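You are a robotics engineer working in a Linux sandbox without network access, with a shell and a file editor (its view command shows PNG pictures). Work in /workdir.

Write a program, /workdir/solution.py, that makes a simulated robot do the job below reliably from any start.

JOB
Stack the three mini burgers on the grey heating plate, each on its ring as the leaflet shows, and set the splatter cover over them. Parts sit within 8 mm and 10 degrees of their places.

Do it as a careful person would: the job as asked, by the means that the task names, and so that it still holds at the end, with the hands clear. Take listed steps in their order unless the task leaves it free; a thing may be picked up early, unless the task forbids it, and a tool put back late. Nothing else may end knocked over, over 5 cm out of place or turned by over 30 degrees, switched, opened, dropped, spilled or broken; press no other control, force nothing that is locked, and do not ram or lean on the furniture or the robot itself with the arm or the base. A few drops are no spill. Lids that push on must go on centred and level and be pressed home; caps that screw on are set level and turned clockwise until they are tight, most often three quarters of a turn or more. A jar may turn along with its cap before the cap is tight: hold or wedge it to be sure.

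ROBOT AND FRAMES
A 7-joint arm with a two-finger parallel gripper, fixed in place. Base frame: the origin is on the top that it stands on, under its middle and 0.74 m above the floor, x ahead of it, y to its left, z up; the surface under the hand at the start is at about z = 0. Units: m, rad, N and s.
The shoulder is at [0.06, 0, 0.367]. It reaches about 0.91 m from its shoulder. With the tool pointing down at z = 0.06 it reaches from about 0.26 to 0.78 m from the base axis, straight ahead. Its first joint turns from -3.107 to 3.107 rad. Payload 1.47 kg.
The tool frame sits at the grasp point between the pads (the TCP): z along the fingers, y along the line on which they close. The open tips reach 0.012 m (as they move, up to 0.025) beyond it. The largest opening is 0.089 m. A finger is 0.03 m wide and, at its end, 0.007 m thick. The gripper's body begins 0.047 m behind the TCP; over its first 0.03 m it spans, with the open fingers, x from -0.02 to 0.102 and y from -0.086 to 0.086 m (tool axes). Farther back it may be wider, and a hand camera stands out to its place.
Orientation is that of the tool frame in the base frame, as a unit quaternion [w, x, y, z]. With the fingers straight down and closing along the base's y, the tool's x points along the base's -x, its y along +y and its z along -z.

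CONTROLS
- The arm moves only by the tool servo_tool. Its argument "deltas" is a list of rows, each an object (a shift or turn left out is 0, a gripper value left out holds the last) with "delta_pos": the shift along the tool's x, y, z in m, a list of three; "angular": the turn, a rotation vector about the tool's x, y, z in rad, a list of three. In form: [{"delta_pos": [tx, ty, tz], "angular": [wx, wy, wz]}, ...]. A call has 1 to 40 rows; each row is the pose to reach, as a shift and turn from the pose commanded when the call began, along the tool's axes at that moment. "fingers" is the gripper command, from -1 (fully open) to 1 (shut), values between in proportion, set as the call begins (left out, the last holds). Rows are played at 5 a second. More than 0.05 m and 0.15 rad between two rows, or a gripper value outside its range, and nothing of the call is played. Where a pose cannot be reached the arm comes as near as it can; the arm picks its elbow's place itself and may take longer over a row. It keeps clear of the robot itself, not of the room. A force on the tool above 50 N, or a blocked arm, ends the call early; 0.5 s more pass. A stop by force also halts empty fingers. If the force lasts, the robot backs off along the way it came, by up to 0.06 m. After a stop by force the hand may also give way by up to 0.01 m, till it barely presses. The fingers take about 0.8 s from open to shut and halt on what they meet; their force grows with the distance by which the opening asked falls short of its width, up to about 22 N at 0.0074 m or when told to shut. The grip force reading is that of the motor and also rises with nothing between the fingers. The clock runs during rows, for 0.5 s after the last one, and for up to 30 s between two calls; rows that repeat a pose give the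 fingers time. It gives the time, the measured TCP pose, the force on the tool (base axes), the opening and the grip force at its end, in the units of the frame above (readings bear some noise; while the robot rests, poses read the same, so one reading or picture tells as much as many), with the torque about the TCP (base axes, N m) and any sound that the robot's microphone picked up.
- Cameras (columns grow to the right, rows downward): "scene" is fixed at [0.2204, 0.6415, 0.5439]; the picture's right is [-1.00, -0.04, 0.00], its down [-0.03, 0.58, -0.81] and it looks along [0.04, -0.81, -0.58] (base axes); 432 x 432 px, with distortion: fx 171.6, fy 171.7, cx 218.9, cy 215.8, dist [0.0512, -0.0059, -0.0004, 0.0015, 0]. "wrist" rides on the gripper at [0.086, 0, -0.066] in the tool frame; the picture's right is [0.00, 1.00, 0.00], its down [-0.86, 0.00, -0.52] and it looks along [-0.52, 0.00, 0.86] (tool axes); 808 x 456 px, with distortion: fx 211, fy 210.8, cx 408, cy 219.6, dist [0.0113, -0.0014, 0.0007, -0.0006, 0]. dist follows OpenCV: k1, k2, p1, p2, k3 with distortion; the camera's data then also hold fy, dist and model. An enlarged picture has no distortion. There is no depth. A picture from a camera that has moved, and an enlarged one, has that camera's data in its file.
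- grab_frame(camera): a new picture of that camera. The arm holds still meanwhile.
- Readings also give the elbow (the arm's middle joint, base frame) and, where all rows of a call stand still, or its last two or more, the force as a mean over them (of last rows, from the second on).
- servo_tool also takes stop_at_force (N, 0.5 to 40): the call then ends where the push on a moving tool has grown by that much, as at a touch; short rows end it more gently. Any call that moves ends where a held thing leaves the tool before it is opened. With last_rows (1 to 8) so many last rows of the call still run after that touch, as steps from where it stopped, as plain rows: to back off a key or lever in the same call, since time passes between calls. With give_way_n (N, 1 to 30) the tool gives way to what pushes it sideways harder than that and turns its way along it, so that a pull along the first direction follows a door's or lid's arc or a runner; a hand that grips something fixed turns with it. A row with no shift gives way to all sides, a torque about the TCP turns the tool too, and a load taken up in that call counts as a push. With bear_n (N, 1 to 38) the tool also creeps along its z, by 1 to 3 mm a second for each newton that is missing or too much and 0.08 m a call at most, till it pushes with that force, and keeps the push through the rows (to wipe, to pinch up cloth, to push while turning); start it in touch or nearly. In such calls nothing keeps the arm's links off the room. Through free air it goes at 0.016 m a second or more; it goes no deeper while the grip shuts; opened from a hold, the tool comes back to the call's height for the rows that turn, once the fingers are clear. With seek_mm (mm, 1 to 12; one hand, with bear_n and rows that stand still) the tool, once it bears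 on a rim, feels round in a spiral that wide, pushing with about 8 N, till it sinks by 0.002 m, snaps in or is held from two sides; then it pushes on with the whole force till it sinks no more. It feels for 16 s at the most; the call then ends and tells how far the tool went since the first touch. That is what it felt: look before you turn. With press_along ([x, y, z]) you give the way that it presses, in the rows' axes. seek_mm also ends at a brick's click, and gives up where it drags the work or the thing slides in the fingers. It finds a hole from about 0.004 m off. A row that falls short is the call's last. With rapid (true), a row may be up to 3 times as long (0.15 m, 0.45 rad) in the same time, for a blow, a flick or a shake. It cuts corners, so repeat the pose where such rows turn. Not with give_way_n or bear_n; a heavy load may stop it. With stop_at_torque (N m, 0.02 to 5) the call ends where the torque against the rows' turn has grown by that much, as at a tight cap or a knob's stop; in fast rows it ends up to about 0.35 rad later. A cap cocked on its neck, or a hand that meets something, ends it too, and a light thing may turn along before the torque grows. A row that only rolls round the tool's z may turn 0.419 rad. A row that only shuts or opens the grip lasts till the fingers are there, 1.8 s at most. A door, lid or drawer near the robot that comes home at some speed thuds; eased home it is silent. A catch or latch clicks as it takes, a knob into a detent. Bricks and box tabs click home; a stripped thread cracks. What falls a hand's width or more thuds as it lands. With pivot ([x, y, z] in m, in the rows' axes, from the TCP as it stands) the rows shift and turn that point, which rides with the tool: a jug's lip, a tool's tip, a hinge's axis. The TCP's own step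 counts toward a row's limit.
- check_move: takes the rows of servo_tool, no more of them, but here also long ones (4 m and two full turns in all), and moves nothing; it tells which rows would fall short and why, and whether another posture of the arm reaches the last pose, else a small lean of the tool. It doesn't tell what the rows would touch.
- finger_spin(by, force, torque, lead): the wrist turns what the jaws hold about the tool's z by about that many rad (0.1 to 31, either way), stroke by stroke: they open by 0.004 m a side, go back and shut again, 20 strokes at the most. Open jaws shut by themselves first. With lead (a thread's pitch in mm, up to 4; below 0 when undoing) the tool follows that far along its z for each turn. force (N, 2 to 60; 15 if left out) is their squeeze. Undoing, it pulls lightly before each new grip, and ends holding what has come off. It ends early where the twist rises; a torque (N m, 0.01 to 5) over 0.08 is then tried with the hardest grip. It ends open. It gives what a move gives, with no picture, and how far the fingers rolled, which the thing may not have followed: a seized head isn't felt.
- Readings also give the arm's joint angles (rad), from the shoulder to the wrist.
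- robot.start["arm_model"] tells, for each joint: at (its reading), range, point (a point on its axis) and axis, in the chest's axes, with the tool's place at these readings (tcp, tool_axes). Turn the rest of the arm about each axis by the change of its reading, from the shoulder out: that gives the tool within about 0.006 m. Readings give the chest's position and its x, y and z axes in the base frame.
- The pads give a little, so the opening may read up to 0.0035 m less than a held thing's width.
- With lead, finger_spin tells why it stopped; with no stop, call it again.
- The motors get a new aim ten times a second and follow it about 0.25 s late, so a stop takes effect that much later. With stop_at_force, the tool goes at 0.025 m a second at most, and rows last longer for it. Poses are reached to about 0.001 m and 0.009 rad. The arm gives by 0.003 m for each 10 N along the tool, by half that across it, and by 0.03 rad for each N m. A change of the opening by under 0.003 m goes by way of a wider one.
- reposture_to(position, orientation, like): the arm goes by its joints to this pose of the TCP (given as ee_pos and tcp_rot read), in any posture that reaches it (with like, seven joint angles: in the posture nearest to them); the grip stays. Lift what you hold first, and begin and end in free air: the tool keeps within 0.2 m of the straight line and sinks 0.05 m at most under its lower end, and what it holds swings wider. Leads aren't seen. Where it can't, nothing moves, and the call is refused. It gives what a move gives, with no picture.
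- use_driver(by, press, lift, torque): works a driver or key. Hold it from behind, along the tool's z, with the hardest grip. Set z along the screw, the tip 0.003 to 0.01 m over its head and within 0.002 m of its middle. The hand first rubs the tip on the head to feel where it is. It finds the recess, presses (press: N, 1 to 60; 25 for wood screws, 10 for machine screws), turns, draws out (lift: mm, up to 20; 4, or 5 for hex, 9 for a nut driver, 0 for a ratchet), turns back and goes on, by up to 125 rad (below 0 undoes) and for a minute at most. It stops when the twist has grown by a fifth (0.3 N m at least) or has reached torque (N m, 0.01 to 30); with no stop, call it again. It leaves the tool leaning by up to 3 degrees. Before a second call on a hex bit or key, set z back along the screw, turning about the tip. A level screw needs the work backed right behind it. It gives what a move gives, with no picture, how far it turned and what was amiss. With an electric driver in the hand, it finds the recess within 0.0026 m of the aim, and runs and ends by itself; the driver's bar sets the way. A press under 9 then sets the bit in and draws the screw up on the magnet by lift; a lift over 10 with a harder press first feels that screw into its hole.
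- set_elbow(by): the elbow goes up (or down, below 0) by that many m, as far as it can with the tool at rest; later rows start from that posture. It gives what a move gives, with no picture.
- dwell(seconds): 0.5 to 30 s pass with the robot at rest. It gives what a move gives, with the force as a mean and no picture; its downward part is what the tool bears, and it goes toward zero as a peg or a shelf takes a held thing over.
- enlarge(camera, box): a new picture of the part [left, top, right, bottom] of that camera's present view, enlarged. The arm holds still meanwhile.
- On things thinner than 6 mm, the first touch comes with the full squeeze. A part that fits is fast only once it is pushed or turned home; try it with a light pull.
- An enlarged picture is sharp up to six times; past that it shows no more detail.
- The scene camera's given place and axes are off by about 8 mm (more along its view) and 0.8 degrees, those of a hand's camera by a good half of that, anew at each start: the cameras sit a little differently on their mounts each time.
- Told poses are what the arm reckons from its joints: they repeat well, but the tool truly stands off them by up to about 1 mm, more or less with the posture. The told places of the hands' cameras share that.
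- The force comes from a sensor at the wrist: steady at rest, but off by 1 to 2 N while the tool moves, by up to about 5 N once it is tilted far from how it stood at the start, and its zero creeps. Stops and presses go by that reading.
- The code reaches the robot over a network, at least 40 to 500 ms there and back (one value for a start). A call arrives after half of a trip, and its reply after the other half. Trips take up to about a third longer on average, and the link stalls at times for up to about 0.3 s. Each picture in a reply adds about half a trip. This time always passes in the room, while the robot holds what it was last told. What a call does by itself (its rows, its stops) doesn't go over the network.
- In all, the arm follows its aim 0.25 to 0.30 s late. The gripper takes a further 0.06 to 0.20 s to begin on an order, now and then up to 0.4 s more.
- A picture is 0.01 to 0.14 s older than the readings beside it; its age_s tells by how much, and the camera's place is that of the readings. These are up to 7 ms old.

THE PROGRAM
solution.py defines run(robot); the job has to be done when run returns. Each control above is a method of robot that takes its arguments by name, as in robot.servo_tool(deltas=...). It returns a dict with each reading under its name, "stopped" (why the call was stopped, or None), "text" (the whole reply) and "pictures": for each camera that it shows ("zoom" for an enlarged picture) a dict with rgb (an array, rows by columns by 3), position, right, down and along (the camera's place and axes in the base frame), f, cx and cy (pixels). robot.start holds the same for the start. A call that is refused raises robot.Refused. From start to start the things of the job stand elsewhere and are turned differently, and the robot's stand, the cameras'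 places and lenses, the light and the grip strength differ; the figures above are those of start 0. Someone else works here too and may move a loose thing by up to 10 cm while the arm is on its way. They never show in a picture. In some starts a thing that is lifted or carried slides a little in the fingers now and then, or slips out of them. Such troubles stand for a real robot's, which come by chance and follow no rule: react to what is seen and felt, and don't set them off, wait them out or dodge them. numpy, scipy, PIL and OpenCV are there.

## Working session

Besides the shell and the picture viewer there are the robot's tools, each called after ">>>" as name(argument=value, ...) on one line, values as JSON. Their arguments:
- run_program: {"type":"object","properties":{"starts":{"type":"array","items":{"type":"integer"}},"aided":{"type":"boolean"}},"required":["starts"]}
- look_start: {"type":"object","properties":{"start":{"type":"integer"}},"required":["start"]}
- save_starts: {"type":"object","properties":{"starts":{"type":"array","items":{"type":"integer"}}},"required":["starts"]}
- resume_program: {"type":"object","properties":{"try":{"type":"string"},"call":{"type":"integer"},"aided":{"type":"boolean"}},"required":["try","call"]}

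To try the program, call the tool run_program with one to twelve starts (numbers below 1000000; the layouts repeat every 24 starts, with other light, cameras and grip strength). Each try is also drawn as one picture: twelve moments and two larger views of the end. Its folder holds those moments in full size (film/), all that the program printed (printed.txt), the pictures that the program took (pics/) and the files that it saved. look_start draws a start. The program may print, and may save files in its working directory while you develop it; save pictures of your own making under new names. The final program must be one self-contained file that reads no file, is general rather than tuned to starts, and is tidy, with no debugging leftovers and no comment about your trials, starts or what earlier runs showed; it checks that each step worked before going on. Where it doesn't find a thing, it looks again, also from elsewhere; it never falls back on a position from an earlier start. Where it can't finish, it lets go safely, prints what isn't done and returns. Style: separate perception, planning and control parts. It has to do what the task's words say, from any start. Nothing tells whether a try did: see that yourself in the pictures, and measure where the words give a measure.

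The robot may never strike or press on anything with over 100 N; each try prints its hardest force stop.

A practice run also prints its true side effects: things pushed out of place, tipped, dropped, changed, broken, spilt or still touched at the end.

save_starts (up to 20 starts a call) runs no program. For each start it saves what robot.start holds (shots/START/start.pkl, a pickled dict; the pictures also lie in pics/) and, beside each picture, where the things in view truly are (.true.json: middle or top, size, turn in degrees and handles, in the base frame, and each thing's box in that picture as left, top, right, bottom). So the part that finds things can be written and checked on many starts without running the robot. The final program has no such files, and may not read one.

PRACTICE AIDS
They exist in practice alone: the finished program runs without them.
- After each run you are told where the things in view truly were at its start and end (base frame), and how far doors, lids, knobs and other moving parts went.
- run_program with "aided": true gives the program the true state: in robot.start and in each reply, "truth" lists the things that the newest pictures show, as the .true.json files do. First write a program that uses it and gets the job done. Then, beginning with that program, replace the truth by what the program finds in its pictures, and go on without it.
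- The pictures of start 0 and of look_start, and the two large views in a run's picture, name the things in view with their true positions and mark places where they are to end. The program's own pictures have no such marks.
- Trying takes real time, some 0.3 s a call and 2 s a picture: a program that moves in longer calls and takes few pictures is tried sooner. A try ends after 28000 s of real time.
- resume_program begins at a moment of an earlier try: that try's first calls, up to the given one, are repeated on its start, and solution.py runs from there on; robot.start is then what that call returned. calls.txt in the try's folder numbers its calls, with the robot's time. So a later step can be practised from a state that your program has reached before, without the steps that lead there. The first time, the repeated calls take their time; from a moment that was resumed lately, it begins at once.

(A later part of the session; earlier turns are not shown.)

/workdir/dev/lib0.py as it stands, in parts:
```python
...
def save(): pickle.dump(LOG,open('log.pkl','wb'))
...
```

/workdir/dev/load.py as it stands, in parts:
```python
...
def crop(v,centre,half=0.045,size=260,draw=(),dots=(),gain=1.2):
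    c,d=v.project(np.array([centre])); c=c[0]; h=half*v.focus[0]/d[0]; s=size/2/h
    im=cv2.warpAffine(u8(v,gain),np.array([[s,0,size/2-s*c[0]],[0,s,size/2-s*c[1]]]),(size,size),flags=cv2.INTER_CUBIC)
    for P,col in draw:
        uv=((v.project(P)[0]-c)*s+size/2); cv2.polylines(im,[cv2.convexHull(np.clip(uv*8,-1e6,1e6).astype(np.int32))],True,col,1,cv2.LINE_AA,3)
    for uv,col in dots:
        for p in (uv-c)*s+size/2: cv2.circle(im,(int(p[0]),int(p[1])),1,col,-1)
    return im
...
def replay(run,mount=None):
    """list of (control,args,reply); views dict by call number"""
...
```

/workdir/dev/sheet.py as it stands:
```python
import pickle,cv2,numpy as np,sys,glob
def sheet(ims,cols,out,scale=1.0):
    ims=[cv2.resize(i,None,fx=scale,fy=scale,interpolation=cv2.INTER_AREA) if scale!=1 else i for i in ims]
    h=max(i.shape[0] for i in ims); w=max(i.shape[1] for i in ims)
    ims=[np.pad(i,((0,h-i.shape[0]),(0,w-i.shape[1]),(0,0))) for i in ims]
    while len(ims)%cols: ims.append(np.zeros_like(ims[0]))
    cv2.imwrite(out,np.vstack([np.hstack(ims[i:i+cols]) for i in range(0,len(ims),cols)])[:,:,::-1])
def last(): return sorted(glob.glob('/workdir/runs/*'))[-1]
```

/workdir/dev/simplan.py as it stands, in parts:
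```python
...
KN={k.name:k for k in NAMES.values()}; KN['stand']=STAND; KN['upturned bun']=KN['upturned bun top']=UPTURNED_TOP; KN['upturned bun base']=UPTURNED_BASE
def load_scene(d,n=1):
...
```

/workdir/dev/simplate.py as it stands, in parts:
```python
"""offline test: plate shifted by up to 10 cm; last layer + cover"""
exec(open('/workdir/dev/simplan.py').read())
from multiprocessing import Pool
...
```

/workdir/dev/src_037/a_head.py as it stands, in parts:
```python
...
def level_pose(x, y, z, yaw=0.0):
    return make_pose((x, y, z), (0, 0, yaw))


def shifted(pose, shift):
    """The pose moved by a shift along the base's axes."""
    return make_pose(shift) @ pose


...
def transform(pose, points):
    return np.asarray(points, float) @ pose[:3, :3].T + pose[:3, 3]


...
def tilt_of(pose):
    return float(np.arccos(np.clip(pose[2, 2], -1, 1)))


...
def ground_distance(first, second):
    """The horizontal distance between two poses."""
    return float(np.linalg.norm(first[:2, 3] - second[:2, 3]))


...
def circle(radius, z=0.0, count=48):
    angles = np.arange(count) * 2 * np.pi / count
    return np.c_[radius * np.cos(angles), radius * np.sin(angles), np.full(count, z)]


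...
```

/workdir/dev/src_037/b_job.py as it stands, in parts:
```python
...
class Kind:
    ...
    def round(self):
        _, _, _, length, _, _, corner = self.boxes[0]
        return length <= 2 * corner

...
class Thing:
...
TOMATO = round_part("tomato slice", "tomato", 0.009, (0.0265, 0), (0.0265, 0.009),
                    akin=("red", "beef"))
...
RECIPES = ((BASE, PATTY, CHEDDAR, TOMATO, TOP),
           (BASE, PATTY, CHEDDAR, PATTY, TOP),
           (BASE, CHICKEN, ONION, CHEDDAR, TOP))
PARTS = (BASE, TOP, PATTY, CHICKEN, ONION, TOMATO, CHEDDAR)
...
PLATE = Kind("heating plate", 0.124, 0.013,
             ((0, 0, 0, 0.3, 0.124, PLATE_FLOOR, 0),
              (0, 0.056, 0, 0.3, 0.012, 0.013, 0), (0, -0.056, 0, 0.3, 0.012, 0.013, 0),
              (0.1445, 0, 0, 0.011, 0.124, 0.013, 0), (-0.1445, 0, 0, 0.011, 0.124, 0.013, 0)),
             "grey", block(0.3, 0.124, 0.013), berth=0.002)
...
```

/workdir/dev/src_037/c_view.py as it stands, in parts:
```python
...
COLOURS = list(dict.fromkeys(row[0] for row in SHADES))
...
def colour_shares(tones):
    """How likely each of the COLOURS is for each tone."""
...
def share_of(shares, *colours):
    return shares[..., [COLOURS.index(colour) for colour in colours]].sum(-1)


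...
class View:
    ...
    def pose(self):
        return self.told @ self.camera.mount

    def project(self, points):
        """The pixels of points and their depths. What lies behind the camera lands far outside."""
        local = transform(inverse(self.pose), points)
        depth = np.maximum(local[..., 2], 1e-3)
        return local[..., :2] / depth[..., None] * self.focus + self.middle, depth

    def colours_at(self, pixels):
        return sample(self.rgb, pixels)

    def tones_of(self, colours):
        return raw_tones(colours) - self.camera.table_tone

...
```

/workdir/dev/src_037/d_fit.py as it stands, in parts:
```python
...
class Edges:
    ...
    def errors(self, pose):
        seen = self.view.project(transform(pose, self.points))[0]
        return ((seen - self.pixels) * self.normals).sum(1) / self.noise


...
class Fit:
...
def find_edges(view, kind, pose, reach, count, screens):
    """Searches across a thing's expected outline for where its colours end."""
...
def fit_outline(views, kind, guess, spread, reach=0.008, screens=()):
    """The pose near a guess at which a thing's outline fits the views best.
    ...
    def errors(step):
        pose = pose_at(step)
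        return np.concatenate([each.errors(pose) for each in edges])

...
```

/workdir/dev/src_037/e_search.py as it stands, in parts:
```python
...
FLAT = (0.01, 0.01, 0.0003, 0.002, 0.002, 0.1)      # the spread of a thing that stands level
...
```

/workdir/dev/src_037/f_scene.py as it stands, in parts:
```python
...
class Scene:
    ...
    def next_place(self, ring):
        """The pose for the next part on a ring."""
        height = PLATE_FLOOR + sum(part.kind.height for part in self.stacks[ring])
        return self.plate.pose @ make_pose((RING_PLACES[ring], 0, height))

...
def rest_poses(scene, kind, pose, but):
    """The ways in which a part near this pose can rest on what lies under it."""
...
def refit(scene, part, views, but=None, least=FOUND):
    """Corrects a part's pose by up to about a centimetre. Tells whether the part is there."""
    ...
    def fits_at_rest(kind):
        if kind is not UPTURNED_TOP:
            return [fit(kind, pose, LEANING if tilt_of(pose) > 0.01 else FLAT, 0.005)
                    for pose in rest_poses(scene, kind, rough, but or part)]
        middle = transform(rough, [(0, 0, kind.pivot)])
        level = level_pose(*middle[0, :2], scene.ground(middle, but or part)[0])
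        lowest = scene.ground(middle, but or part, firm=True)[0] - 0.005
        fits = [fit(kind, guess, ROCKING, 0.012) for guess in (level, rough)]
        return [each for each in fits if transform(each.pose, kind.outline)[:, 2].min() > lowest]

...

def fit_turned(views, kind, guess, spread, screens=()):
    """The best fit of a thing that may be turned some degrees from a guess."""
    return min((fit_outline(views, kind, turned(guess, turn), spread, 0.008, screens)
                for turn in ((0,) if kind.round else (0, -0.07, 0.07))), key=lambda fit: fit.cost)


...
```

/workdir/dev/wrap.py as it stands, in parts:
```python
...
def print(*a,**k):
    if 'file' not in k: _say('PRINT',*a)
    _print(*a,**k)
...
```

```bash
cd /workdir && cat > /tmp/q.py <<'E'
exec(open('/workdir/dev/simplan.py').read())
L,V=replay('040_start399')
sc=load_scene('/workdir/runs/040_start399',1)
T=level_pose(.269,-.157,.01)
ims=[]
for n in (235,238,240,243,245,248,270,336):
    v=V[n]
    f=fit_outline([v],TOMATO,T,FLAT,.005)
    e=find_edges(v,TOMATO,T,.003,64,())
    ims.append(crop(v,T[:3,3],.05,300,draw=[(transform(T,TOMATO.outline),(0,255,0))],dots=[(e.pixels,(0,0,255))]))
    tones=v.tones_of(v.colours_at(v.project(transform(T,np.vstack([circle(r,.01,8) for r in (.005,.012,.02)])))[0][None]))[0]
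    print(n,round(f.support,2),np.median(tones,0),{k:round(float(share_of(colour_shares(tones),k).mean()),2) for k in COLOURS}) 
from PIL import Image
Image.fromarray(np.vstack([np.hstack(ims[:4]),np.hstack(ims[4:])])).save('/tmp/a.png')
E
python /tmp/q.py; sed -n '/^COLOURS/,/^}/p' src/*.py | head -40; grep -n -A3 "^TOMATO" src/b_job.py
```

```text
235 0.73 [ 0.9189  0.1886 -0.4329] {'table': 0.0, 'veiled table': 0.0, 'grey': 0.0, 'white': 0.0, 'wood': 0.0, 'crumb': 0.0, 'crust': 0.0, 'breading': 0.0, 'beef': 0.0, 'batter': 0.0, 'cheese': 0.0, 'tomato': 1.0, 'red': 0.0, 'black': 0.0}
238 0.88 [ 0.4831 -0.1262  0.1033] {'table': 0.0, 'veiled table': 0.0, 'grey': 0.03, 'white': 0.1, 'wood': 0.01, 'crumb': 0.0, 'crust': 0.01, 'breading': 0.0, 'beef': 0.01, 'batter': 0.0, 'cheese': 0.01, 'tomato': 0.82, 'red': 0.01, 'black': 0.0}
240 0.56 [ 0.9577  0.2651 -0.44  ] {'table': 0.0, 'veiled table': 0.0, 'grey': 0.0, 'white': 0.0, 'wood': 0.0, 'crumb': 0.0, 'crust': 0.0, 'breading': 0.0, 'beef': 0.0, 'batter': 0.0, 'cheese': 0.0, 'tomato': 1.0, 'red': 0.0, 'black': 0.0}
243 0.72 [ 0.7155  0.0043 -0.1788] {'table': 0.0, 'veiled table': 0.0, 'grey': 0.0, 'white': 0.0, 'wood': 0.0, 'crumb': 0.0, 'crust': 0.0, 'breading': 0.0, 'beef': 0.0, 'batter': 0.0, 'cheese': 0.0, 'tomato': 0.97, 'red': 0.02, 'black': 0.0}
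245 0.53 [ 0.1103 -0.2172  0.6094] {'table': 0.01, 'veiled table': 0.01, 'grey': 0.27, 'white': 0.27, 'wood': 0.02, 'crumb': 0.0, 'crust': 0.02, 'breading': 0.0, 'beef': 0.03, 'batter': 0.0, 'cheese': 0.01, 'tomato': 0.36, 'red': 0.0, 'black': 0.0}
248 0.77 [ 0.8582  0.1193 -0.3903] {'table': 0.0, 'veiled table': 0.0, 'grey': 0.0, 'white': 0.0, 'wood': 0.0, 'crumb': 0.0, 'crust': 0.0, 'breading': 0.0, 'beef': 0.0, 'batter': 0.0, 'cheese': 0.0, 'tomato': 0.98, 'red': 0.02, 'black': 0.0}
270 0.8 [ 0.6981 -0.0237 -0.244 ] {'table': 0.0, 'veiled table': 0.0, 'grey': 0.0, 'white': 0.0, 'wood': 0.0, 'crumb': 0.0, 'crust': 0.0, 'breading': 0.0, 'beef': 0.01, 'batter': 0.0, 'cheese': 0.0, 'tomato': 0.98, 'red': 0.01, 'black': 0.0}
336 0.66 [ 0.3535 -0.1447  0.2796] {'table': 0.0, 'veiled table': 0.0, 'grey': 0.03, 'white': 0.12, 'wood': 0.03, 'crumb': 0.0, 'crust': 0.03, 'breading': 0.0, 'beef': 0.03, 'batter': 0.0, 'cheese': 0.02, 'tomato': 0.74, 'red': 0.0, 'black': 0.0}
COLOURS = list(dict.fromkeys(row[0] for row in SHADES))
SHADE_COLOURS = np.array([[row[0] == colour for colour in COLOURS] for row in SHADES], np.float32)


def raw_tones(rgb):
    red, green, blue = np.moveaxis(np.log(rgb + 4), -1, 0)
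    return np.stack([red - green, green - blue, green], -1)


def colour_shares(tones):
    """How likely each of the COLOURS is for each tone."""
    weight, mean, spread, drift = np.split(SHADE_DATA.T, [1, 4, 7])
    first, second, light = (tones[..., axis, None] - mean[axis] for axis in range(3))
    distance = ((light / spread[2]) ** 2 + ((first - drift[0] * light) / spread[0]) ** 2
                + ((second - drift[1] * light - drift[2] * first) / spread[1]) ** 2)
    odds = ((1 + distance / 6) ** -4.5 * (weight[0] / spread.prod(0))) @ SHADE_COLOURS
    return odds / (odds.sum(-1, keepdims=True) + 0.02)


def share_of(shares, *colours):
    return shares[..., [COLOURS.index(colour) for colour in colours]].sum(-1)


class Camera:
    """What is learnt about the hand camera: its true mount and its picture of the table's green."""

    def __init__(self):
        self.mount, self.calibrated = np.eye(4), False
        self.table_tone = np.zeros(3, np.float32)

    def balance(self, views):
        tones = raw_tones(np.vstack([view.rgb[::4, ::4].reshape(-1, 3) for view in views]))
        green = (tones[:, 0] - 0.45 * tones[:, 1] < -0.085) & (tones[:, 2] > 3.7)
        if green.sum() < 500:
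            raise Trouble("the table does not show in the pictures")
        self.table_tone = np.median(tones[green], axis=0)


class View:
    """One picture of the hand camera, undistorted, with the hand's state at that moment."""
82:TOMATO = round_part("tomato slice", "tomato", 0.009, (0.0265, 0), (0.0265, 0.009),
83-                    akin=("red", "beef"))
84-CHEDDAR = Kind("cheddar square", 0.05, 0.004, ((0, 0, 0, 0.05, 0.05, 0.004, 0),), "cheese",
85-               block(0.05, 0.05, 0.004), akin=("batter", "crust", "wood", "crumb"),
```

View /tmp/a.png

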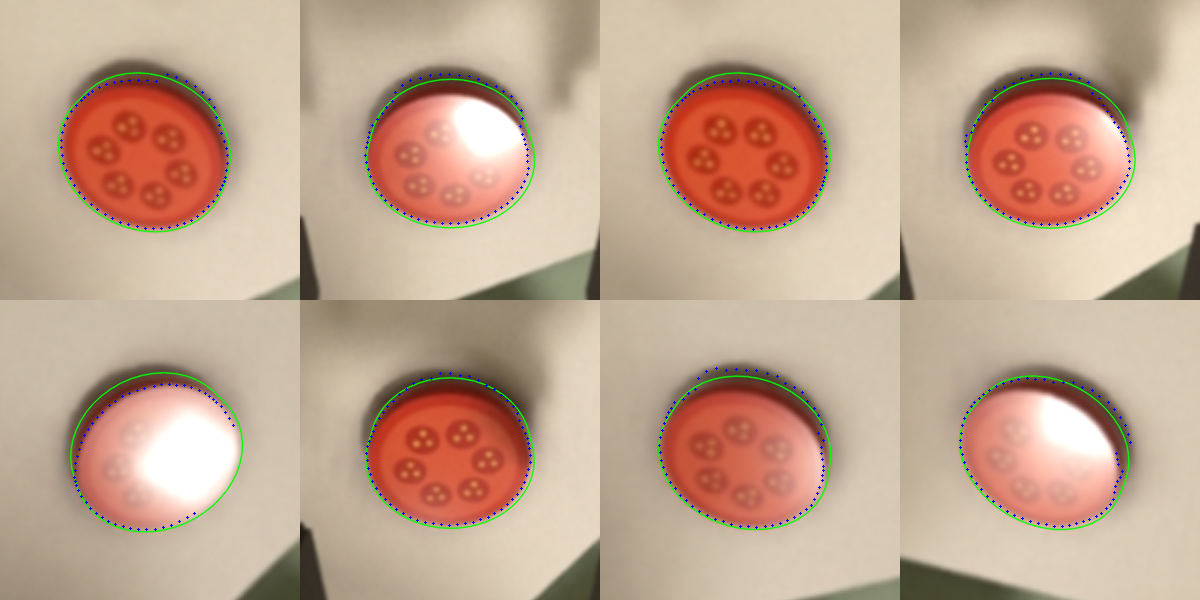

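```bash
cd /workdir && sed -n '/^def rest_poses/,/^def refit/p' src/f_scene.py; grep -n "^FLAT" src/*.py; cat > /tmp/q.py <<'E'
exec(open('/workdir/dev/simplan.py').read())
L,V=replay('040_start399')
sc=load_scene('/workdir/runs/040_start399',1)
T=level_pose(.2693,-.1581,.01)
part=[p for p in sc.loose if p.kind is TOMATO][0]
_fo=fit_outline; fits=[]
def fit_outline(views,kind,guess,spread,reach=.008,screens=()):
    f=_fo(views,kind,guess,spread,reach,screens); fits.append(f)
    print('    guess',guess[:3,3],'->',f.pose[:3,3],'tilt %.0f sup %.2f cost %.1f'%(np.degrees(tilt_of(f.pose)),f.support,f.cost)); return f
ims=[]
for n in (238,243,248,270):
    part.pose=T; print(n,refit(sc,part,[V[n]]))
    v=V[n]; f=fits[-1]
    for reach in (.005,.002):
        e=find_edges(v,TOMATO,f.pose,reach,64,())
        ims.append(crop(v,T[:3,3],.05,300,draw=[(transform(f.pose,TOMATO.outline),(0,255,0))],dots=[(e.pixels,(0,0,255))]))
from PIL import Image
Image.fromarray(np.vstack([np.hstack(ims[::2]),np.hstack(ims[1::2])])).save('/tmp/a.png')
E
python /tmp/q.py
```

```text
def rest_poses(scene, kind, pose, but):
    """The ways in which a part near this pose can rest on what lies under it."""
    radius = kind.width / 2
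    foot = np.vstack([circle(radius), circle(radius * 0.7, 0, 32), circle(radius * 0.3, 0, 12)])
    steps = np.linspace(-0.5, 0.5, 41)
    slopes = lattice(steps, steps, [0])
    shifts = np.vstack([np.zeros(3), circle(0.003, count=6), circle(0.006, count=8)])
    middle = transform(pose, (0, 0, kind.height / 2))
    spots, rests = middle + shifts[:, None] + foot, []
    for heights in np.vstack([scene.ground(spots, but, firm) for firm in (True, False)]):
        levels = (heights - slopes @ foot.T).max(1)
        best = (levels + 0.002 * np.linalg.norm(slopes, axis=1)).argmin()
        if all(abs(levels[best] - z) > 0.002 or np.linalg.norm(slopes[best] - slope) > 0.08
               for z, slope in rests):
            rests.append((levels[best], slopes[best]))
    poses = []
    for z, slope in rests:
        tilt = make_pose(turn=np.cross(slope, (0, 0, 1)))
        foot_middle = middle - tilt[:3, 2] * kind.height / 2
        poses.append(shifted(turned(tilt, yaw_of(pose)), (*foot_middle[:2], z)))
    return poses


def shows_underside(views, pose):
    """Whether a bun shows a plain yellowish face instead of its seeded, reddish glaze."""
    points = transform(pose, lathe(*[(radius, 0.02) for radius in (0.004, 0.008, 0.012)]))
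    votes = []
    for view in views:
        pixels = view.project(points)[0][None]
        hues = view.tones_of(view.colours_at(pixels))[view.shows(pixels)][:, 0]
        if len(hues) > 40 and unit(view.pose[:3, 3] - points[0])[2] > 0.5:
            low, middle, high = np.percentile(hues, (25, 50, 75))
            votes.append(0.24 < middle < 0.39 and high - low < 0.03)
    return any(votes) and np.mean(votes) >= 0.5


def refit(scene, part, views, but=None, least=FOUND):
src/e_search.py:10:FLAT = (0.01, 0.01, 0.0003, 0.002, 0.002, 0.1)      # the spread of a thing that stands level
    guess [ 0.2693 -0.1581  0.01  ] -> [ 0.2581 -0.152  -0.0028] tilt 5 sup 0.83 cost 34.7
    guess [ 0.2577 -0.1522  0.01  ] -> [ 0.2656 -0.1601  0.0099] tilt 0 sup 0.41 cost 80.0
238 False
    guess [ 0.2693 -0.1581  0.01  ] -> [ 0.26   -0.15   -0.0013] tilt 9 sup 0.86 cost 29.3
    guess [ 0.2592 -0.1501  0.01  ] -> [ 0.2658 -0.153   0.0099] tilt 0 sup 0.52 cost 63.2
243 True
    guess [ 0.2693 -0.1581  0.01  ] -> [ 0.2656 -0.1466 -0.0004] tilt 11 sup 0.89 cost 29.3
    guess [ 0.2659 -0.1458  0.01  ] -> [ 0.268  -0.1483  0.0099] tilt 0 sup 0.38 cost 81.8
248 False
    guess [ 0.2693 -0.1581  0.01  ] -> [ 0.2638 -0.1523  0.0033] tilt 9 sup 0.98 cost 13.0
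    guess [ 0.2633 -0.1517  0.01  ] -> [ 0.27   -0.1575  0.0099] tilt 0 sup 0.73 cost 42.3
270 True
```

View /tmp/a.png

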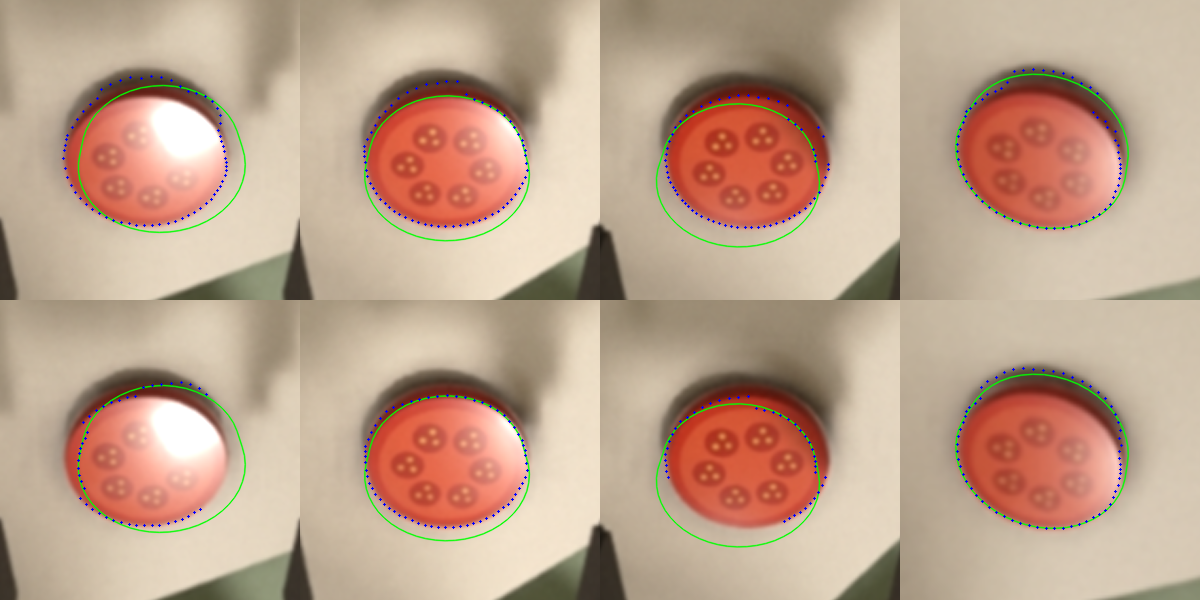

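```bash
cd /workdir && sed -n '40,80p' dev/load.py; cat dev/wrap.py | sed -n 1,70p | cut -c1-200 | grep -n "truth\|def " | head -30
```

```text
    d=sorted(glob.glob('/workdir/runs/%s*'%run))[0] if not run.startswith('/') else run
    L=pickle.load(open(d+'/replay.pkl','rb')); cam=Camera()
    if mount is None:
        m=re.search(r'mount \[(.*?)\] \[(.*?)\]',open(d+'/dev.txt').read())
        if m: cam.mount=make_pose([float(x) for x in m[1].split()],[float(x) for x in m[2].split()])
    else: cam.mount=mount
    class Lazy(dict):
        def __missing__(s,i):
            rep=L[i][2]; p=dict(rep['pictures']['wrist']); p['rgb']=cv2.imdecode(p['rgb'],1)
            st=next(L[j][2] for j in range(i,-1,-1) if isinstance(L[j][2],dict) and 'ee_pos' in L[j][2])
            v=View(cam,p,qpose(st['ee_pos'],st['tcp_rot']),st['width']); v.n=i; v.state=st
            v.truth=[x for x in map(true_thing,rep.get('truth') or []) if x]; s[i]=v; return v
    V=Lazy(); V.ids=[i for i,(n,k,r) in enumerate(L) if n=='grab_frame']; V.cam=cam
    cam.balance([V[i] for i in V.ids[:5]]); cam.calibrated=True
    return L,V
5:_LOG=[]; _STATE={'t':0,'truth':None}
8:def _say(*a): print('%6.1f'%_STATE['t'],*a,file=_f,flush=True)
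10:def print(*a,**k):
14:    def __init__(s,r): s.r=r; s.start=r.start; s.Refused=r.Refused; _LOG.append(('start',{},_strip(r.start)))
15:    def __getattr__(s,n):
16:        def f(**k):
20:            if rep.get('truth'): _STATE['truth']=rep['truth']
24:def _strip(rep):
26:def _err(kind,pose):
27:    T=[t for t in _STATE['truth'] or [] if _NM.get(t['name']) is (kind.upright or kind)]
34:def fit_outline(*a,**k):
36:def _sup(pose):
39:def _hook(name,after):
41:    def g(self,*a,**k):
52:def _g(s,o):
56:def _ft(s,g):
64:def has_moved(scene,goal,view,load):
```

```bash
cd /workdir && cat > dev/evalfit.py <<'E'
"""single-view refit against truth on recorded close looks. usage: evalfit.py variants -- run-globs"""
exec(open('/workdir/dev/simplan.py').read())
from multiprocessing import Pool
import importlib.util
def load_variant(path):
    ns={}
    for f in sorted(glob.glob(path+'/*.py')): exec(compile(open(f).read(),f,'exec'),globals() if False else ns)
    return ns
def cases(d):
    txt=open(d+'/dev.txt').read()
    for m in re.finditer(r'#(\d+) find ([a-z ]+?) 1 (True|False) at \[([^\]]+)\]',txt):
        if m[2] in KN and KN[m[2]] in PARTS: yield int(m[1]),KN[m[2]],np.array(list(map(float,m[4].split())))
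def one(d):
    L,V=replay(d); out=[]; rng=np.random.default_rng(1)
    for n,kind,p in cases(d):
        v=V[n]; ts=[t for t in v.truth if t.kind is kind and np.linalg.norm(t.centre-p)<.012]
        if not ts or ts[0].tilt>30: continue
        t=ts[0]; sc=load_scene(d,1); sc.loose=[]
        pl=[x for x in v.truth if x.kind is PLATE]
        if pl and ground_distance(pl[0].pose,sc.plate.pose)>.005: continue
        for ring,rec in enumerate(RECIPES):
            if ground_distance(t.pose,sc.next_place(ring))<.01:
                for k in rec:
                    if sc.next_place(ring)[2,3]+k.height<t.pose[2,3]+.002: sc.stacks[ring].append(Thing(k,sc.next_place(ring)))
        row=[]
        a=rng.uniform(0,6.28); r=rng.choice([.002,.006])
        for name,fn in VARIANTS.items():
            part=Thing(kind,shifted(t.pose,(r*np.cos(a),r*np.sin(a),0))); t0=time.time()
            ok=fn(sc,part,[v]); c=transform(part.pose,(0,0,kind.height/2))
            row.append((ok,np.linalg.norm((c-t.centre)[:2]),abs(c[2]-t.centre[2]),time.time()-t0))
        out.append((os.path.basename(d),n,kind.name,t.tilt,r,row))
    return out
VARIANTS={'now':refit}
exec(open('/workdir/dev/variants.py').read())
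ds=[d for a in sys.argv[1:] for d in sorted(glob.glob('/workdir/runs/%s*'%a))]
with Pool(2) as p: R=[r for o in p.imap(one,ds) for r in o]
pickle.dump(R,open('/tmp/evalfit.pkl','wb'))
for i,name in enumerate(VARIANTS):
    A=np.array([r[5][i] for r in R],float); ok=A[:,0]>0
    print(name,'n',len(A),'fail',(~ok).sum(),'xy mean %.2f p95 %.2f >3mm %d >5mm %d'%(1e3*A[ok,1].mean(),1e3*np.percentile(A[ok,1],95),(A[ok,1]>.003).sum(),(A[ok,1]>.005).sum()),'z>3mm',(A[ok,2]>.003).sum(),'t %.2f'%A[:,3].mean())
for r in R:
    if any((not x[0]) or x[1]>.004 or x[2]>.004 for x in r[5]): print(*r[:5],[(bool(x[0]),round(x[1]*1e3,1),round(x[2]*1e3,1)) for x in r[5]])
E
cat > dev/variants.py <<'E'
import inspect
_src=open('/workdir/src/f_scene.py').read(); _src=_src[_src.index('def refit('):_src.index('def fit_turned')]
def variant(name,*subs):
    s=_src.replace('def refit(','def _v(')
    for a,b in zip(subs[::2],subs[1::2]):
        assert a in s,a; s=s.replace(a,b)
    exec(s,globals()); VARIANTS[name]=globals()['_v']
def slid(pose,view,z):
    ray=pose[:3,3]-view.pose[:3,3]
    return shifted(pose,ray*(z-pose[2,3])/ray[2])
variant('prior','for pose in rest_poses(scene, kind, rough, but or part)]','for seed in (rough,part.pose) for pose in rest_poses(scene, kind, seed, but or part)]')
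variant('slid','for pose in rest_poses(scene, kind, rough, but or part)]','for seed in (rough,slid(rough,views[0],part.pose[2,3])) for pose in rest_poses(scene, kind, seed, but or part)]')
E
time OMP_NUM_THREADS=1 timeout 570 python dev/evalfit.py 040_start399 040_start40[0-3] 039_start384 | cut -c1-200
```

```text
now n 295 fail 2 xy mean 0.93 p95 1.97 >3mm 2 >5mm 0 z>3mm 0 t 0.07
prior n 295 fail 0 xy mean 0.95 p95 2.07 >3mm 2 >5mm 0 z>3mm 0 t 0.10
slid n 295 fail 0 xy mean 0.94 p95 2.01 >3mm 2 >5mm 0 z>3mm 0 t 0.10
040_start399 238 tomato slice 0 0.006 [(False, np.float64(6.0), np.float64(0.5)), (True, np.float64(2.3), np.float64(0.5)), (True, np.float64(2.4), np.float64(0.5))]
040_start399 245 tomato slice 0 0.006 [(True, np.float64(4.7), np.float64(0.6)), (True, np.float64(4.7), np.float64(0.6)), (True, np.float64(4.7), np.float64(0.6))]
040_start399 248 tomato slice 0 0.002 [(False, np.float64(2.0), np.float64(0.5)), (True, np.float64(1.0), np.float64(0.8)), (True, np.float64(0.3), np.float64(0.9))]
real	0m44.872s
user	1m25.555s
sys	0m1.296s
```

```bash
cd /workdir && sed -i 's/round(x\[1\]\*1e3,1),round(x\[2\]\*1e3,1)/round(float(x[1])*1e3,1),round(float(x[2])*1e3,1)/' dev/evalfit.py && time OMP_NUM_THREADS=1 timeout 575 python dev/evalfit.py 040_ 039_ 038_ 037_ 035_ | cut -c1-200
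```

```text
now n 2979 fail 11 xy mean 1.02 p95 2.16 >3mm 31 >5mm 4 z>3mm 13 t 0.06
prior n 2979 fail 5 xy mean 1.02 p95 2.17 >3mm 29 >5mm 1 z>3mm 20 t 0.09
slid n 2979 fail 4 xy mean 1.02 p95 2.17 >3mm 30 >5mm 1 z>3mm 18 t 0.09
040_start399 238 tomato slice 0 0.006 [(False, 6.0, 0.5), (True, 2.3, 0.5), (True, 2.4, 0.5)]
040_start399 245 tomato slice 0 0.006 [(True, 4.7, 0.6), (True, 4.7, 0.6), (True, 4.7, 0.6)]
040_start399 248 tomato slice 0 0.002 [(False, 2.0, 0.5), (True, 1.0, 0.8), (True, 0.3, 0.9)]
040_start405 175 patty 0 0.002 [(True, 5.1, 0.1), (True, 5.0, 0.1), (True, 5.0, 0.1)]
040_start407 244 tomato slice 0 0.006 [(False, 6.0, 0.5), (True, 3.1, 0.5), (True, 2.9, 0.5)]
039_start396 65 bun base 0 0.006 [(True, 6.1, 0.4), (True, 6.1, 0.4), (True, 6.1, 0.4)]
038_start375 236 tomato slice 0 0.006 [(False, 6.0, 0.5), (True, 1.6, 0.5), (True, 1.4, 0.6)]
038_start377 244 tomato slice 0 0.002 [(False, 2.0, 0.5), (True, 2.2, 5.8), (True, 2.6, 6.1)]
038_start377 268 tomato slice 0 0.006 [(True, 1.1, 0.7), (True, 1.3, 0.7), (True, 0.8, 5.3)]
038_start377 285 tomato slice 0 0.006 [(True, 0.6, 4.9), (True, 0.6, 4.9), (True, 0.7, 4.9)]
038_start377 288 tomato slice 0 0.006 [(False, 6.0, 0.5), (False, 6.0, 0.5), (True, 0.7, 0.7)]
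035_start341 46 bun top 0 0.002 [(True, 1.1, 3.9), (True, 1.2, 3.9), (True, 1.1, 4.1)]
035_start342 276 tomato slice 0 0.006 [(True, 7.5, 0.6), (True, 1.2, 0.6), (True, 1.0, 0.7)]
035_start342 292 tomato slice 0 0.006 [(True, 8.0, 0.5), (True, 2.3, 0.6), (True, 2.3, 0.6)]
035_start345 283 bun top 0 0.002 [(True, 2.6, 4.2), (True, 2.6, 4.2), (True, 2.6, 4.2)]
035_start347 434 bun top 0 0.002 [(False, 2.0, 0.0), (False, 2.0, 0.0), (False, 2.0, 0.0)]
035_start347 437 bun top 0 0.006 [(False, 6.0, 0.0), (False, 6.0, 0.0), (False, 6.0, 0.0)]
035_start347 439 bun top 0 0.002 [(False, 2.0, 0.0), (False, 2.0, 0.0), (False, 2.0, 0.0)]
035_start347 442 bun top 0 0.006 [(False, 6.0, 0.0), (False, 6.0, 0.0), (False, 6.0, 0.0)]
035_start351 218 tomato slice 0 0.006 [(False, 6.0, 0.5), (True, 2.4, 0.5), (True, 2.1, 0.5)]
real	6m44.618s
user	13m2.891s
sys	0m9.319s
```

```bash
cd /workdir && grep -n "tomato\|PRINT" runs/038_start377/dev.txt | cut -c1-170 | head -30; python - <<'E'
import pickle
R=pickle.load(open('/tmp/evalfit.pkl','rb'))
for r in R:
    z=[x[2] for x in r[5]]
    if max(z)>.003 and max(z)<=.004: print(*r[:5],[(bool(x[0]),round(float(x[1])*1e3,1),round(float(x[2])*1e3,1)) for x in r[5]])
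E
```

```text
101: 319.1 MOVE tomato slice [ 0.322 -0.437  0.01 ] -> [ 0.2846 -0.1218  0.038 ]
102: 322.8 #206 find tomato slice 1 True at [ 0.3212 -0.436   0.0143] tilt 0 ERR [-0.8  1.  -0.7] true tilt 0 sup 0.61 sight 1.00
103: 327.5 #209 find tomato slice 1 True at [ 0.3205 -0.4361  0.0142] tilt 0 ERR [-1.5  0.9 -0.8] true tilt 0 sup 0.55 sight 1.00
104: 327.5 #209 find tomato slice 2 True at [ 0.3206 -0.4355  0.0129] tilt 8 ERR [-1.4  1.5 -2.1] true tilt 0 sup 0.91 sight 1.00
109: 345.2 PRINT Trouble: the tomato slice is not in the hand.
111: 345.2 PRINT Trouble: nothing can be cleared away without a new look at the table.
113: 395.8 MOVE tomato slice [ 0.381 -0.177 -0.   ] -> [ 0.2845 -0.1219  0.038 ]
114: 430.7 #244 find tomato slice 1 False at [ 0.3811 -0.1773  0.0041] tilt 0 ERR [-0.9 -0.3 -0.9] true tilt 0 sups [0.98, 0.0, 0.0, 0.0]
116: 430.7 PRINT Trouble: the tomato slice is not where it was.
118: 463.5 MOVE tomato slice [ 0.381 -0.177 -0.   ] -> [ 0.2845 -0.1215  0.038 ]
119: 482.7 #268 find tomato slice 1 True at [ 0.3816 -0.1777  0.0106] tilt 18 ERR [-0.4 -0.7  5.6] true tilt 0 sup 0.69 sight 1.00
120: 500.7 #271 find tomato slice 1 True at [ 0.3823 -0.1779  0.0043] tilt 0 ERR [ 0.3 -0.9 -0.7] true tilt 0 sup 1.00 sight 1.00
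121: 500.7 #271 find tomato slice 2 True at [ 0.382  -0.1778  0.004 ] tilt 0 ERR [ 0.  -0.8 -1. ] true tilt 0 sup 0.86 sight 1.00
126: 524.3 PRINT Trouble: the tomato slice is not in the hand.
127: 524.3 MOVE tomato slice [ 0.37 -0.18  0.  ] -> [ 0.2845 -0.1215  0.038 ]
128: 549.3 #285 find tomato slice 1 True at [ 0.38   -0.1785  0.0043] tilt 0 ERR [-1.   0.5 -0.7] true tilt 0 sup 0.64 sight 1.00
129: 554.9 #288 find tomato slice 1 True at [ 0.3816 -0.1793  0.0043] tilt 0 ERR [ 0.6 -0.3 -0.7] true tilt 0 sup 0.67 sight 1.00
130: 554.9 #288 find tomato slice 2 True at [ 0.3808 -0.1794  0.004 ] tilt 0 ERR [-0.2 -0.4 -1. ] true tilt 0 sup 0.70 sight 1.00
136: 587.4 #304 find tomato slice 1 True at [ 0.2852 -0.1216  0.0417] tilt 0 ERR [-0.8 -0.6 -0.3] true tilt 0 sup 0.80 sight 1.00
137: 587.4 adopted tomato slice
167: 667.8 place False tomato slice [-0.9  0.5] turn 0.000 sup 0.72 sight 0.72
190: 728.4 PRINT Trouble: the bun top is not in the hand.
213: 795.0 PRINT Done: the three burgers are stacked and covered.
039_start389 43 bun top 0 0.002 [(True, 0.9, 3.8), (True, 0.9, 3.8), (True, 0.9, 3.8)]
039_start389 46 bun top 0 0.002 [(True, 1.0, 3.9), (True, 1.1, 3.9), (True, 1.1, 3.9)]
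039_start393 27 bun top 0 0.006 [(True, 0.4, 0.2), (True, 1.2, 3.5), (True, 0.4, 0.2)]
039_start394 275 patty 17 0.002 [(True, 1.2, 3.1), (True, 1.2, 3.1), (True, 1.1, 3.1)]
039_start394 278 patty 17 0.002 [(True, 1.4, 1.8), (True, 1.0, 3.1), (True, 1.0, 3.1)]
039_start395 43 patty 0 0.002 [(True, 2.2, 3.0), (True, 2.4, 3.0), (True, 2.5, 3.0)]
037_start365 43 bun top 0 0.002 [(True, 0.9, 3.5), (True, 0.8, 3.8), (True, 0.9, 3.5)]
037_start365 46 bun top 0 0.002 [(True, 0.4, 3.8), (True, 0.4, 3.9), (True, 0.4, 3.8)]
037_start369 27 bun top 0 0.006 [(True, 0.5, 0.2), (True, 1.5, 3.3), (True, 0.5, 0.2)]
037_start371 44 patty 0 0.002 [(True, 3.0, 3.2), (True, 3.3, 2.9), (True, 3.3, 3.2)]
035_start341 43 bun top 0 0.002 [(True, 1.2, 3.8), (True, 1.2, 3.8), (True, 1.2, 3.8)]
035_start345 27 bun top 0 0.006 [(True, 0.7, 0.3), (True, 1.0, 3.5), (True, 0.7, 0.3)]
035_start345 374 bun top 0 0.006 [(True, 2.6, 4.0), (True, 2.6, 4.0), (True, 2.5, 3.9)]
035_start345 377 bun top 0 0.002 [(True, 1.0, 0.1), (True, 1.8, 3.2), (True, 1.8, 3.3)]
035_start346 258 patty 17 0.002 [(True, 2.4, 3.0), (True, 2.4, 3.0), (True, 2.4, 3.0)]
035_start347 40 patty 0 0.002 [(True, 3.9, 3.1), (True, 3.9, 3.1), (True, 4.0, 3.1)]
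035_start348 271 bun top 0 0.006 [(True, 1.9, 0.1), (True, 1.6, 3.1), (True, 2.0, 0.1)]
```

```bash
cd /workdir && sed -n 60,90p src/b_job.py; cat > /tmp/q.py <<'E'
src=open('/workdir/dev/evalfit.py').read(); exec(src[:src.index('def one(d)')])
def one(d):
    L,V=replay(d); out=[]
    for n,kind,p in cases(d):
        v=V[n]; ts=[t for t in v.truth if t.kind is kind and np.linalg.norm(t.centre-p)<.012]
        if not ts or ts[0].tilt>0: continue
        t=ts[0]; f=fit_outline([v],kind,t.pose,FLAT,.004)
        g=fit_outline([v],kind,t.pose,(0.01,0.01,0.02,.002,.002,.1),.004)
        dist=np.linalg.norm(t.pose[:3,3]-v.pose[:3,3]); dg=np.linalg.norm(g.pose[:3,3]-v.pose[:3,3])
        e=find_edges(v,kind,t.pose,.003,64,()); 
        if len(e.points)<20: continue
        err=-e.errors(t.pose)*e.noise*dist/v.focus[0]*1e3; up=e.points[:,2]>kind.height/2
        out.append((kind.name,'stack' if t.pose[2,3]>.02 else 'board' if t.pose[2,3]>.007 else 'low',f.support,(dist/dg-1)*kind.width/2*1e3,np.median(err[up]) if up.any() else np.nan,np.median(err[~up]) if (~up).any() else np.nan))
    return out
ds=[d for a in ('040_','038_') for d in sorted(glob.glob('/workdir/runs/%s*'%a))]
with Pool(2) as p: R=[r for o in p.imap(one,ds) for r in o]
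for k in sorted({r[:2] for r in R}):
    A=np.array([r[2:] for r in R if r[:2]==k]); print(k,len(A),'sup',np.percentile(A[:,0],(10,50)).round(2),'dr',np.percentile(A[:,1],(10,50,90)).round(1),'top',np.nanpercentile(A[:,2],(10,50,90)).round(1),'bottom',np.nanpercentile(A[:,3],(10,50,90)).round(1))
E
time OMP_NUM_THREADS=1 python /tmp/q.py 2>&1 | grep -v Warn
```

```text
    radius = max(radius for radius, _ in profile)
    box = (0, 0, 0, 2 * radius, 2 * radius, height, radius)
    return Kind(name, 2 * radius, height, (box,), colour, lathe(*profile), **more)


# The squeezes would come to about 5 N on a hard thing, so they cannot dent a soft one.
# The outline of a bun base is that of its pale cut face.
BASE = round_part("bun base", "crumb", 0.016, (0.0277, 0.016))
TOP = round_part("bun top", "crust", 0.024, (0.027, 0), (0.028, 0.003), (0.0275, 0.008),
                 (0.025, 0.013), (0.021, 0.0175), (0.015, 0.0212), (0.007, 0.0235),
                 akin=("breading", "batter", "wood"))
# Upside down, both halves of a bun show a plain crust. The top then rocks on its dome.
UPTURNED_BASE = round_part("upturned bun base", TOP.colour, BASE.height, (0.027, 0), (0.028, 0.005),
                           (0.0275, 0.011), (0.024, 0.016), akin=TOP.akin, upright=BASE)
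UPTURNED_TOP = Kind("upturned bun top", TOP.width, TOP.height, TOP.boxes, TOP.colour,
                    TOP.outline * (1, 1, -1) + (0, 0, TOP.height), TOP.akin, pivot=0.021,
                    upright=TOP)
PATTY = round_part("patty", "beef", 0.012, (0.027, 0), (0.028, 0.006), (0.027, 0.012))
CHICKEN = round_part("chicken fillet", "breading", 0.015,
                     (0.0265, 0), (0.0275, 0.0075), (0.0265, 0.015), akin=("crust",))
ONION = round_part("onion ring", "batter", 0.012, (0.022, 0), (0.0255, 0.002), (0.027, 0.006),
                   (0.0255, 0.010), (0.022, 0.012), squeeze=0.003)
TOMATO = round_part("tomato slice", "tomato", 0.009, (0.0265, 0), (0.0265, 0.009),
                    akin=("red", "beef"))
CHEDDAR = Kind("cheddar square", 0.05, 0.004, ((0, 0, 0, 0.05, 0.05, 0.004, 0),), "cheese",
               block(0.05, 0.05, 0.004), akin=("batter", "crust", "wood", "crumb"),
               squeeze=0.0037, square=True)

# The leaflet's burgers from the bottom up, for the rings with one, two and three dots.
RECIPES = ((BASE, PATTY, CHEDDAR, TOMATO, TOP),
           (BASE, PATTY, CHEDDAR, PATTY, TOP),
  return _nanquantile_unchecked(
('bun base', 'board') 63 sup [0.95 1.  ] dr [-0.6 -0.5 -0.3] top [-0.8 -0.6 -0.4] bottom [nan nan nan]
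('bun base', 'low') 155 sup [0.98 1.  ] dr [-0.6 -0.5 -0.3] top [-0.7 -0.5 -0.3] bottom [nan nan nan]
('bun top', 'board') 56 sup [0.89 0.94] dr [-0.   0.3  0.5] top [-0.2  0.5  1.1] bottom [-0.3  0.1  0.5]
('bun top', 'low') 81 sup [0.97 1.  ] dr [0.2 0.4 0.5] top [0.  0.8 1.4] bottom [-0.3  0.2  0.7]
('bun top', 'stack') 69 sup [0.66 0.77] dr [0.7 0.9 1. ] top [0.3 1.  1.5] bottom [0.2 0.7 1.1]
('cheddar square', 'board') 144 sup [0.91 0.98] dr [-0.8 -0.6 -0.5] top [-1.1 -0.7 -0.4] bottom [-0.9 -0.3  0.2]
('cheddar square', 'stack') 75 sup [0.87 0.98] dr [-0.6 -0.4 -0.2] top [-0.9 -0.4 -0.1] bottom [-1.3 -0.3  0.4]
('chicken fillet', 'board') 28 sup [0.93 1.  ] dr [-0.   0.1  0.2] top [-1.1 -0.7 -0.2] bottom [0.1 0.7 0.9]
('chicken fillet', 'low') 32 sup [0.91 0.97] dr [-0.2 -0.1  0.1] top [-1.5 -0.8 -0.3] bottom [-0.4  0.5  1.1]
('chicken fillet', 'stack') 24 sup [0.93 0.97] dr [-0.1  0.1  0.3] top [-1.4 -0.7 -0.3] bottom [0.3 0.8 1.4]
('onion ring', 'board') 16 sup [0.91 0.98] dr [0.1 0.2 0.3] top [-0.8 -0.2  0.2] bottom [-0.1  0.4  0.9]
('onion ring', 'low') 32 sup [1. 1.] dr [-0.3 -0.1  0.1] top [-0.9 -0.4  0.1] bottom [-0.4  0.2  0.6]
('onion ring', 'stack') 26 sup [0.97 1.  ] dr [0.1 0.2 0.3] top [-0.9 -0.3  0.3] bottom [-0.1  0.6  1. ]
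('patty', 'board') 36 sup [0.88 0.95] dr [-0.3 -0.1  0.3] top [-1.2 -0.8 -0.5] bottom [0.  0.4 0.9]
('patty', 'low') 122 sup [0.83 0.94] dr [0.  0.3 0.7] top [-1.2 -0.7  0. ] bottom [0.2 0.8 1.4]
('patty', 'stack') 71 sup [0.88 0.94] dr [-0.2 -0.   0.3] top [-1.  -0.5 -0. ] bottom [-0.2  0.5  1.2]
('tomato slice', 'board') 36 sup [0.59 0.75] dr [-1.8 -1.2 -0.9] top [-1.5 -1.1 -0.7] bottom [-1.1 -0.4  0.9]
('tomato slice', 'low') 43 sup [0.56 0.73] dr [-1.3 -1.1 -0.9] top [-1.4 -0.9 -0.5] bottom [-1.4 -1.  -0.4]
('tomato slice', 'stack') 25 sup [0.77 0.89] dr [-0.8 -0.7 -0.5] top [-1.  -0.6 -0.1] bottom [-1.1 -0.6  0.2]
real	0m39.047s
user	1m11.112s
sys	0m3.514s
```

```bash
cd /workdir && python - <<'E'
import json,glob
seen={}
for f in glob.glob('shots/0/pics/*.true.json')+glob.glob('shots/1/pics/*.true.json'):
    d=json.load(open(f)); 
    for t in (d if isinstance(d,list) else d.get('things',[])): seen[t['name']]=t['size']
print(seen)
E
grep -h -A4 "grip twist" runs/04*/dev.txt | grep squeeze | awk '{print $3}' | sort | uniq -c; for w in 0.0490 0.0520 0.0510 0.0514; do grep -h "squeeze $w" runs/0[34]*/dev.txt | awk '{s+=$4;g+=$5;n++} END{print "'$w'",s/n,g/n,n}'; done; sed -n 20,59p src/b_job.py
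```

```text
{'heating plate': [0.3, 0.124, 0.013], 'mini bun base': [0.056, 0.056, 0.016], 'mini patty': [0.056, 0.056, 0.012], 'cheddar square': [0.05, 0.05, 0.004], 'tomato slice': [0.053, 0.053, 0.009], 'mini bun top': [0.056, 0.056, 0.024], 'chicken fillet': [0.055, 0.055, 0.015], 'onion ring': [0.054, 0.054, 0.012]}
     11 0.0200
     36 0.0463
     14 0.0490
     26 0.0510
     38 0.0514
     77 0.0520
0.0490 0.049367 1.1567 97
0.0520 0.0530381 2.80964 685
0.0510 0.0532561 5.74021 189
0.0514 0.0518714 1.32174 276
    pivot: float = 0.0        # the height of the point on its axis that is seen or held best
    upright: "Kind" = None    # what it is, if this is how a bun looks upside down

    @cached_property
    def round(self):
        _, _, _, length, _, _, corner = self.boxes[0]
        return length <= 2 * corner

    @cached_property
    def extent(self):
        """The radius of a circle about its origin that holds it, with its berth."""
        return self.berth + max(np.hypot(abs(x) + length / 2, abs(y) + width / 2)
                                for x, y, _, length, width, _, _ in self.boxes)


@dataclass(eq=False)
class Thing:
    kind: Kind
    pose: np.ndarray

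    def distance(self, points):
        """Signed distances of points from the body, which its berth makes wider."""
        local = transform(inverse(self.pose), points)
        result = np.full(local.shape[:-1], np.inf)
        for x, y, z, length, width, height, corner in self.kind.boxes:
            aside = plan_distance(local[..., :2] - (x, y), length, width, corner) - self.kind.berth
            above = np.abs(local[..., 2] - z - height / 2) - height / 2
            outside = np.hypot(np.maximum(aside, 0), np.maximum(above, 0))
            result = np.minimum(result, outside + np.minimum(np.maximum(aside, above), 0))
        return result

    def heights(self, points):
        """The height of its top under each point, 0 where a point lies beside it."""
        local = transform(inverse(self.pose), points)[..., :2]
        return np.max([np.where(plan_distance(local - (x, y), length, width, corner) < 0,
                                self.pose[2, 3] + z + height, 0.0)
                       for x, y, z, length, width, height, corner in self.kind.boxes], axis=0)


def round_part(name, colour, height, *profile, **more):
```

```bash
cd /workdir; python - <<'E'
import glob,re,collections,numpy as np
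S=collections.defaultdict(list); lost=collections.Counter(); n=collections.Counter()
for f in sorted(glob.glob('/workdir/runs/0[34]*/dev.txt')):
    if '/036_' in f or '/03[0-4]' in f: continue
    kind=None; txt=open(f).read()
    for l in txt.splitlines():
        m=re.search(r'MOVE ([a-z ]+) \[',l)
        if m: kind=m[1]
        m=re.search(r'squeeze (\S+) (\S+) (\S+)',l)
        if m and kind: S[kind,m[1]].append((float(m[2]),float(m[3])))
        m=re.search(r'Trouble: the ([a-z ]+) is not in the hand',l)
        if m: lost[m[1]]+=1
for k,v in sorted(S.items()):
    v=np.array(v); print(k,len(v),np.percentile(v[:,0],(10,50,90)).round(4),np.percentile(v[:,1],(10,50,90)).round(1),lost[k[0]])
E
```

```text
('bun base', '0.0514') 240 [0.0515 0.052  0.0524] [0.8 1.3 1.8] 8
('bun base', '0.0520') 7 [0.0522 0.0524 0.0525] [0.8 1.3 1.5] 8
('bun top', '0.0200') 79 [0.0239 0.024  0.0241] [ 9.2 11.  15.8] 16
('bun top', '0.0520') 258 [0.0517 0.0524 0.0526] [0.6 1.1 1.5] 16
('cheddar square', '0.0463') 223 [0.048  0.0483 0.0485] [4.2 5.  6.3] 4
('chicken fillet', '0.0510') 92 [0.0528 0.0532 0.0536] [4.2 5.3 6.4] 2
('onion ring', '0.0510') 79 [0.0525 0.0536 0.054 ] [4.  6.  8.2] 4
('patty', '0.0520') 248 [0.0538 0.0543 0.0545] [4.2 5.3 6.5] 4
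('splatter cover', '0.0200') 4 [0.0239 0.024  0.0241] [ 9.5 10.1 13. ] 4
('splatter cover', '0.0520') 2 [0.0525 0.0525 0.0525] [0.2 0.6 1. ] 4
('tomato slice', '0.0490') 87 [0.0491 0.0495 0.0497] [0.6 1.2 1.5] 10
('upturned bun', '0.0520') 1 [0.0525 0.0525 0.0525] [0.7 0.7 0.7] 1
```

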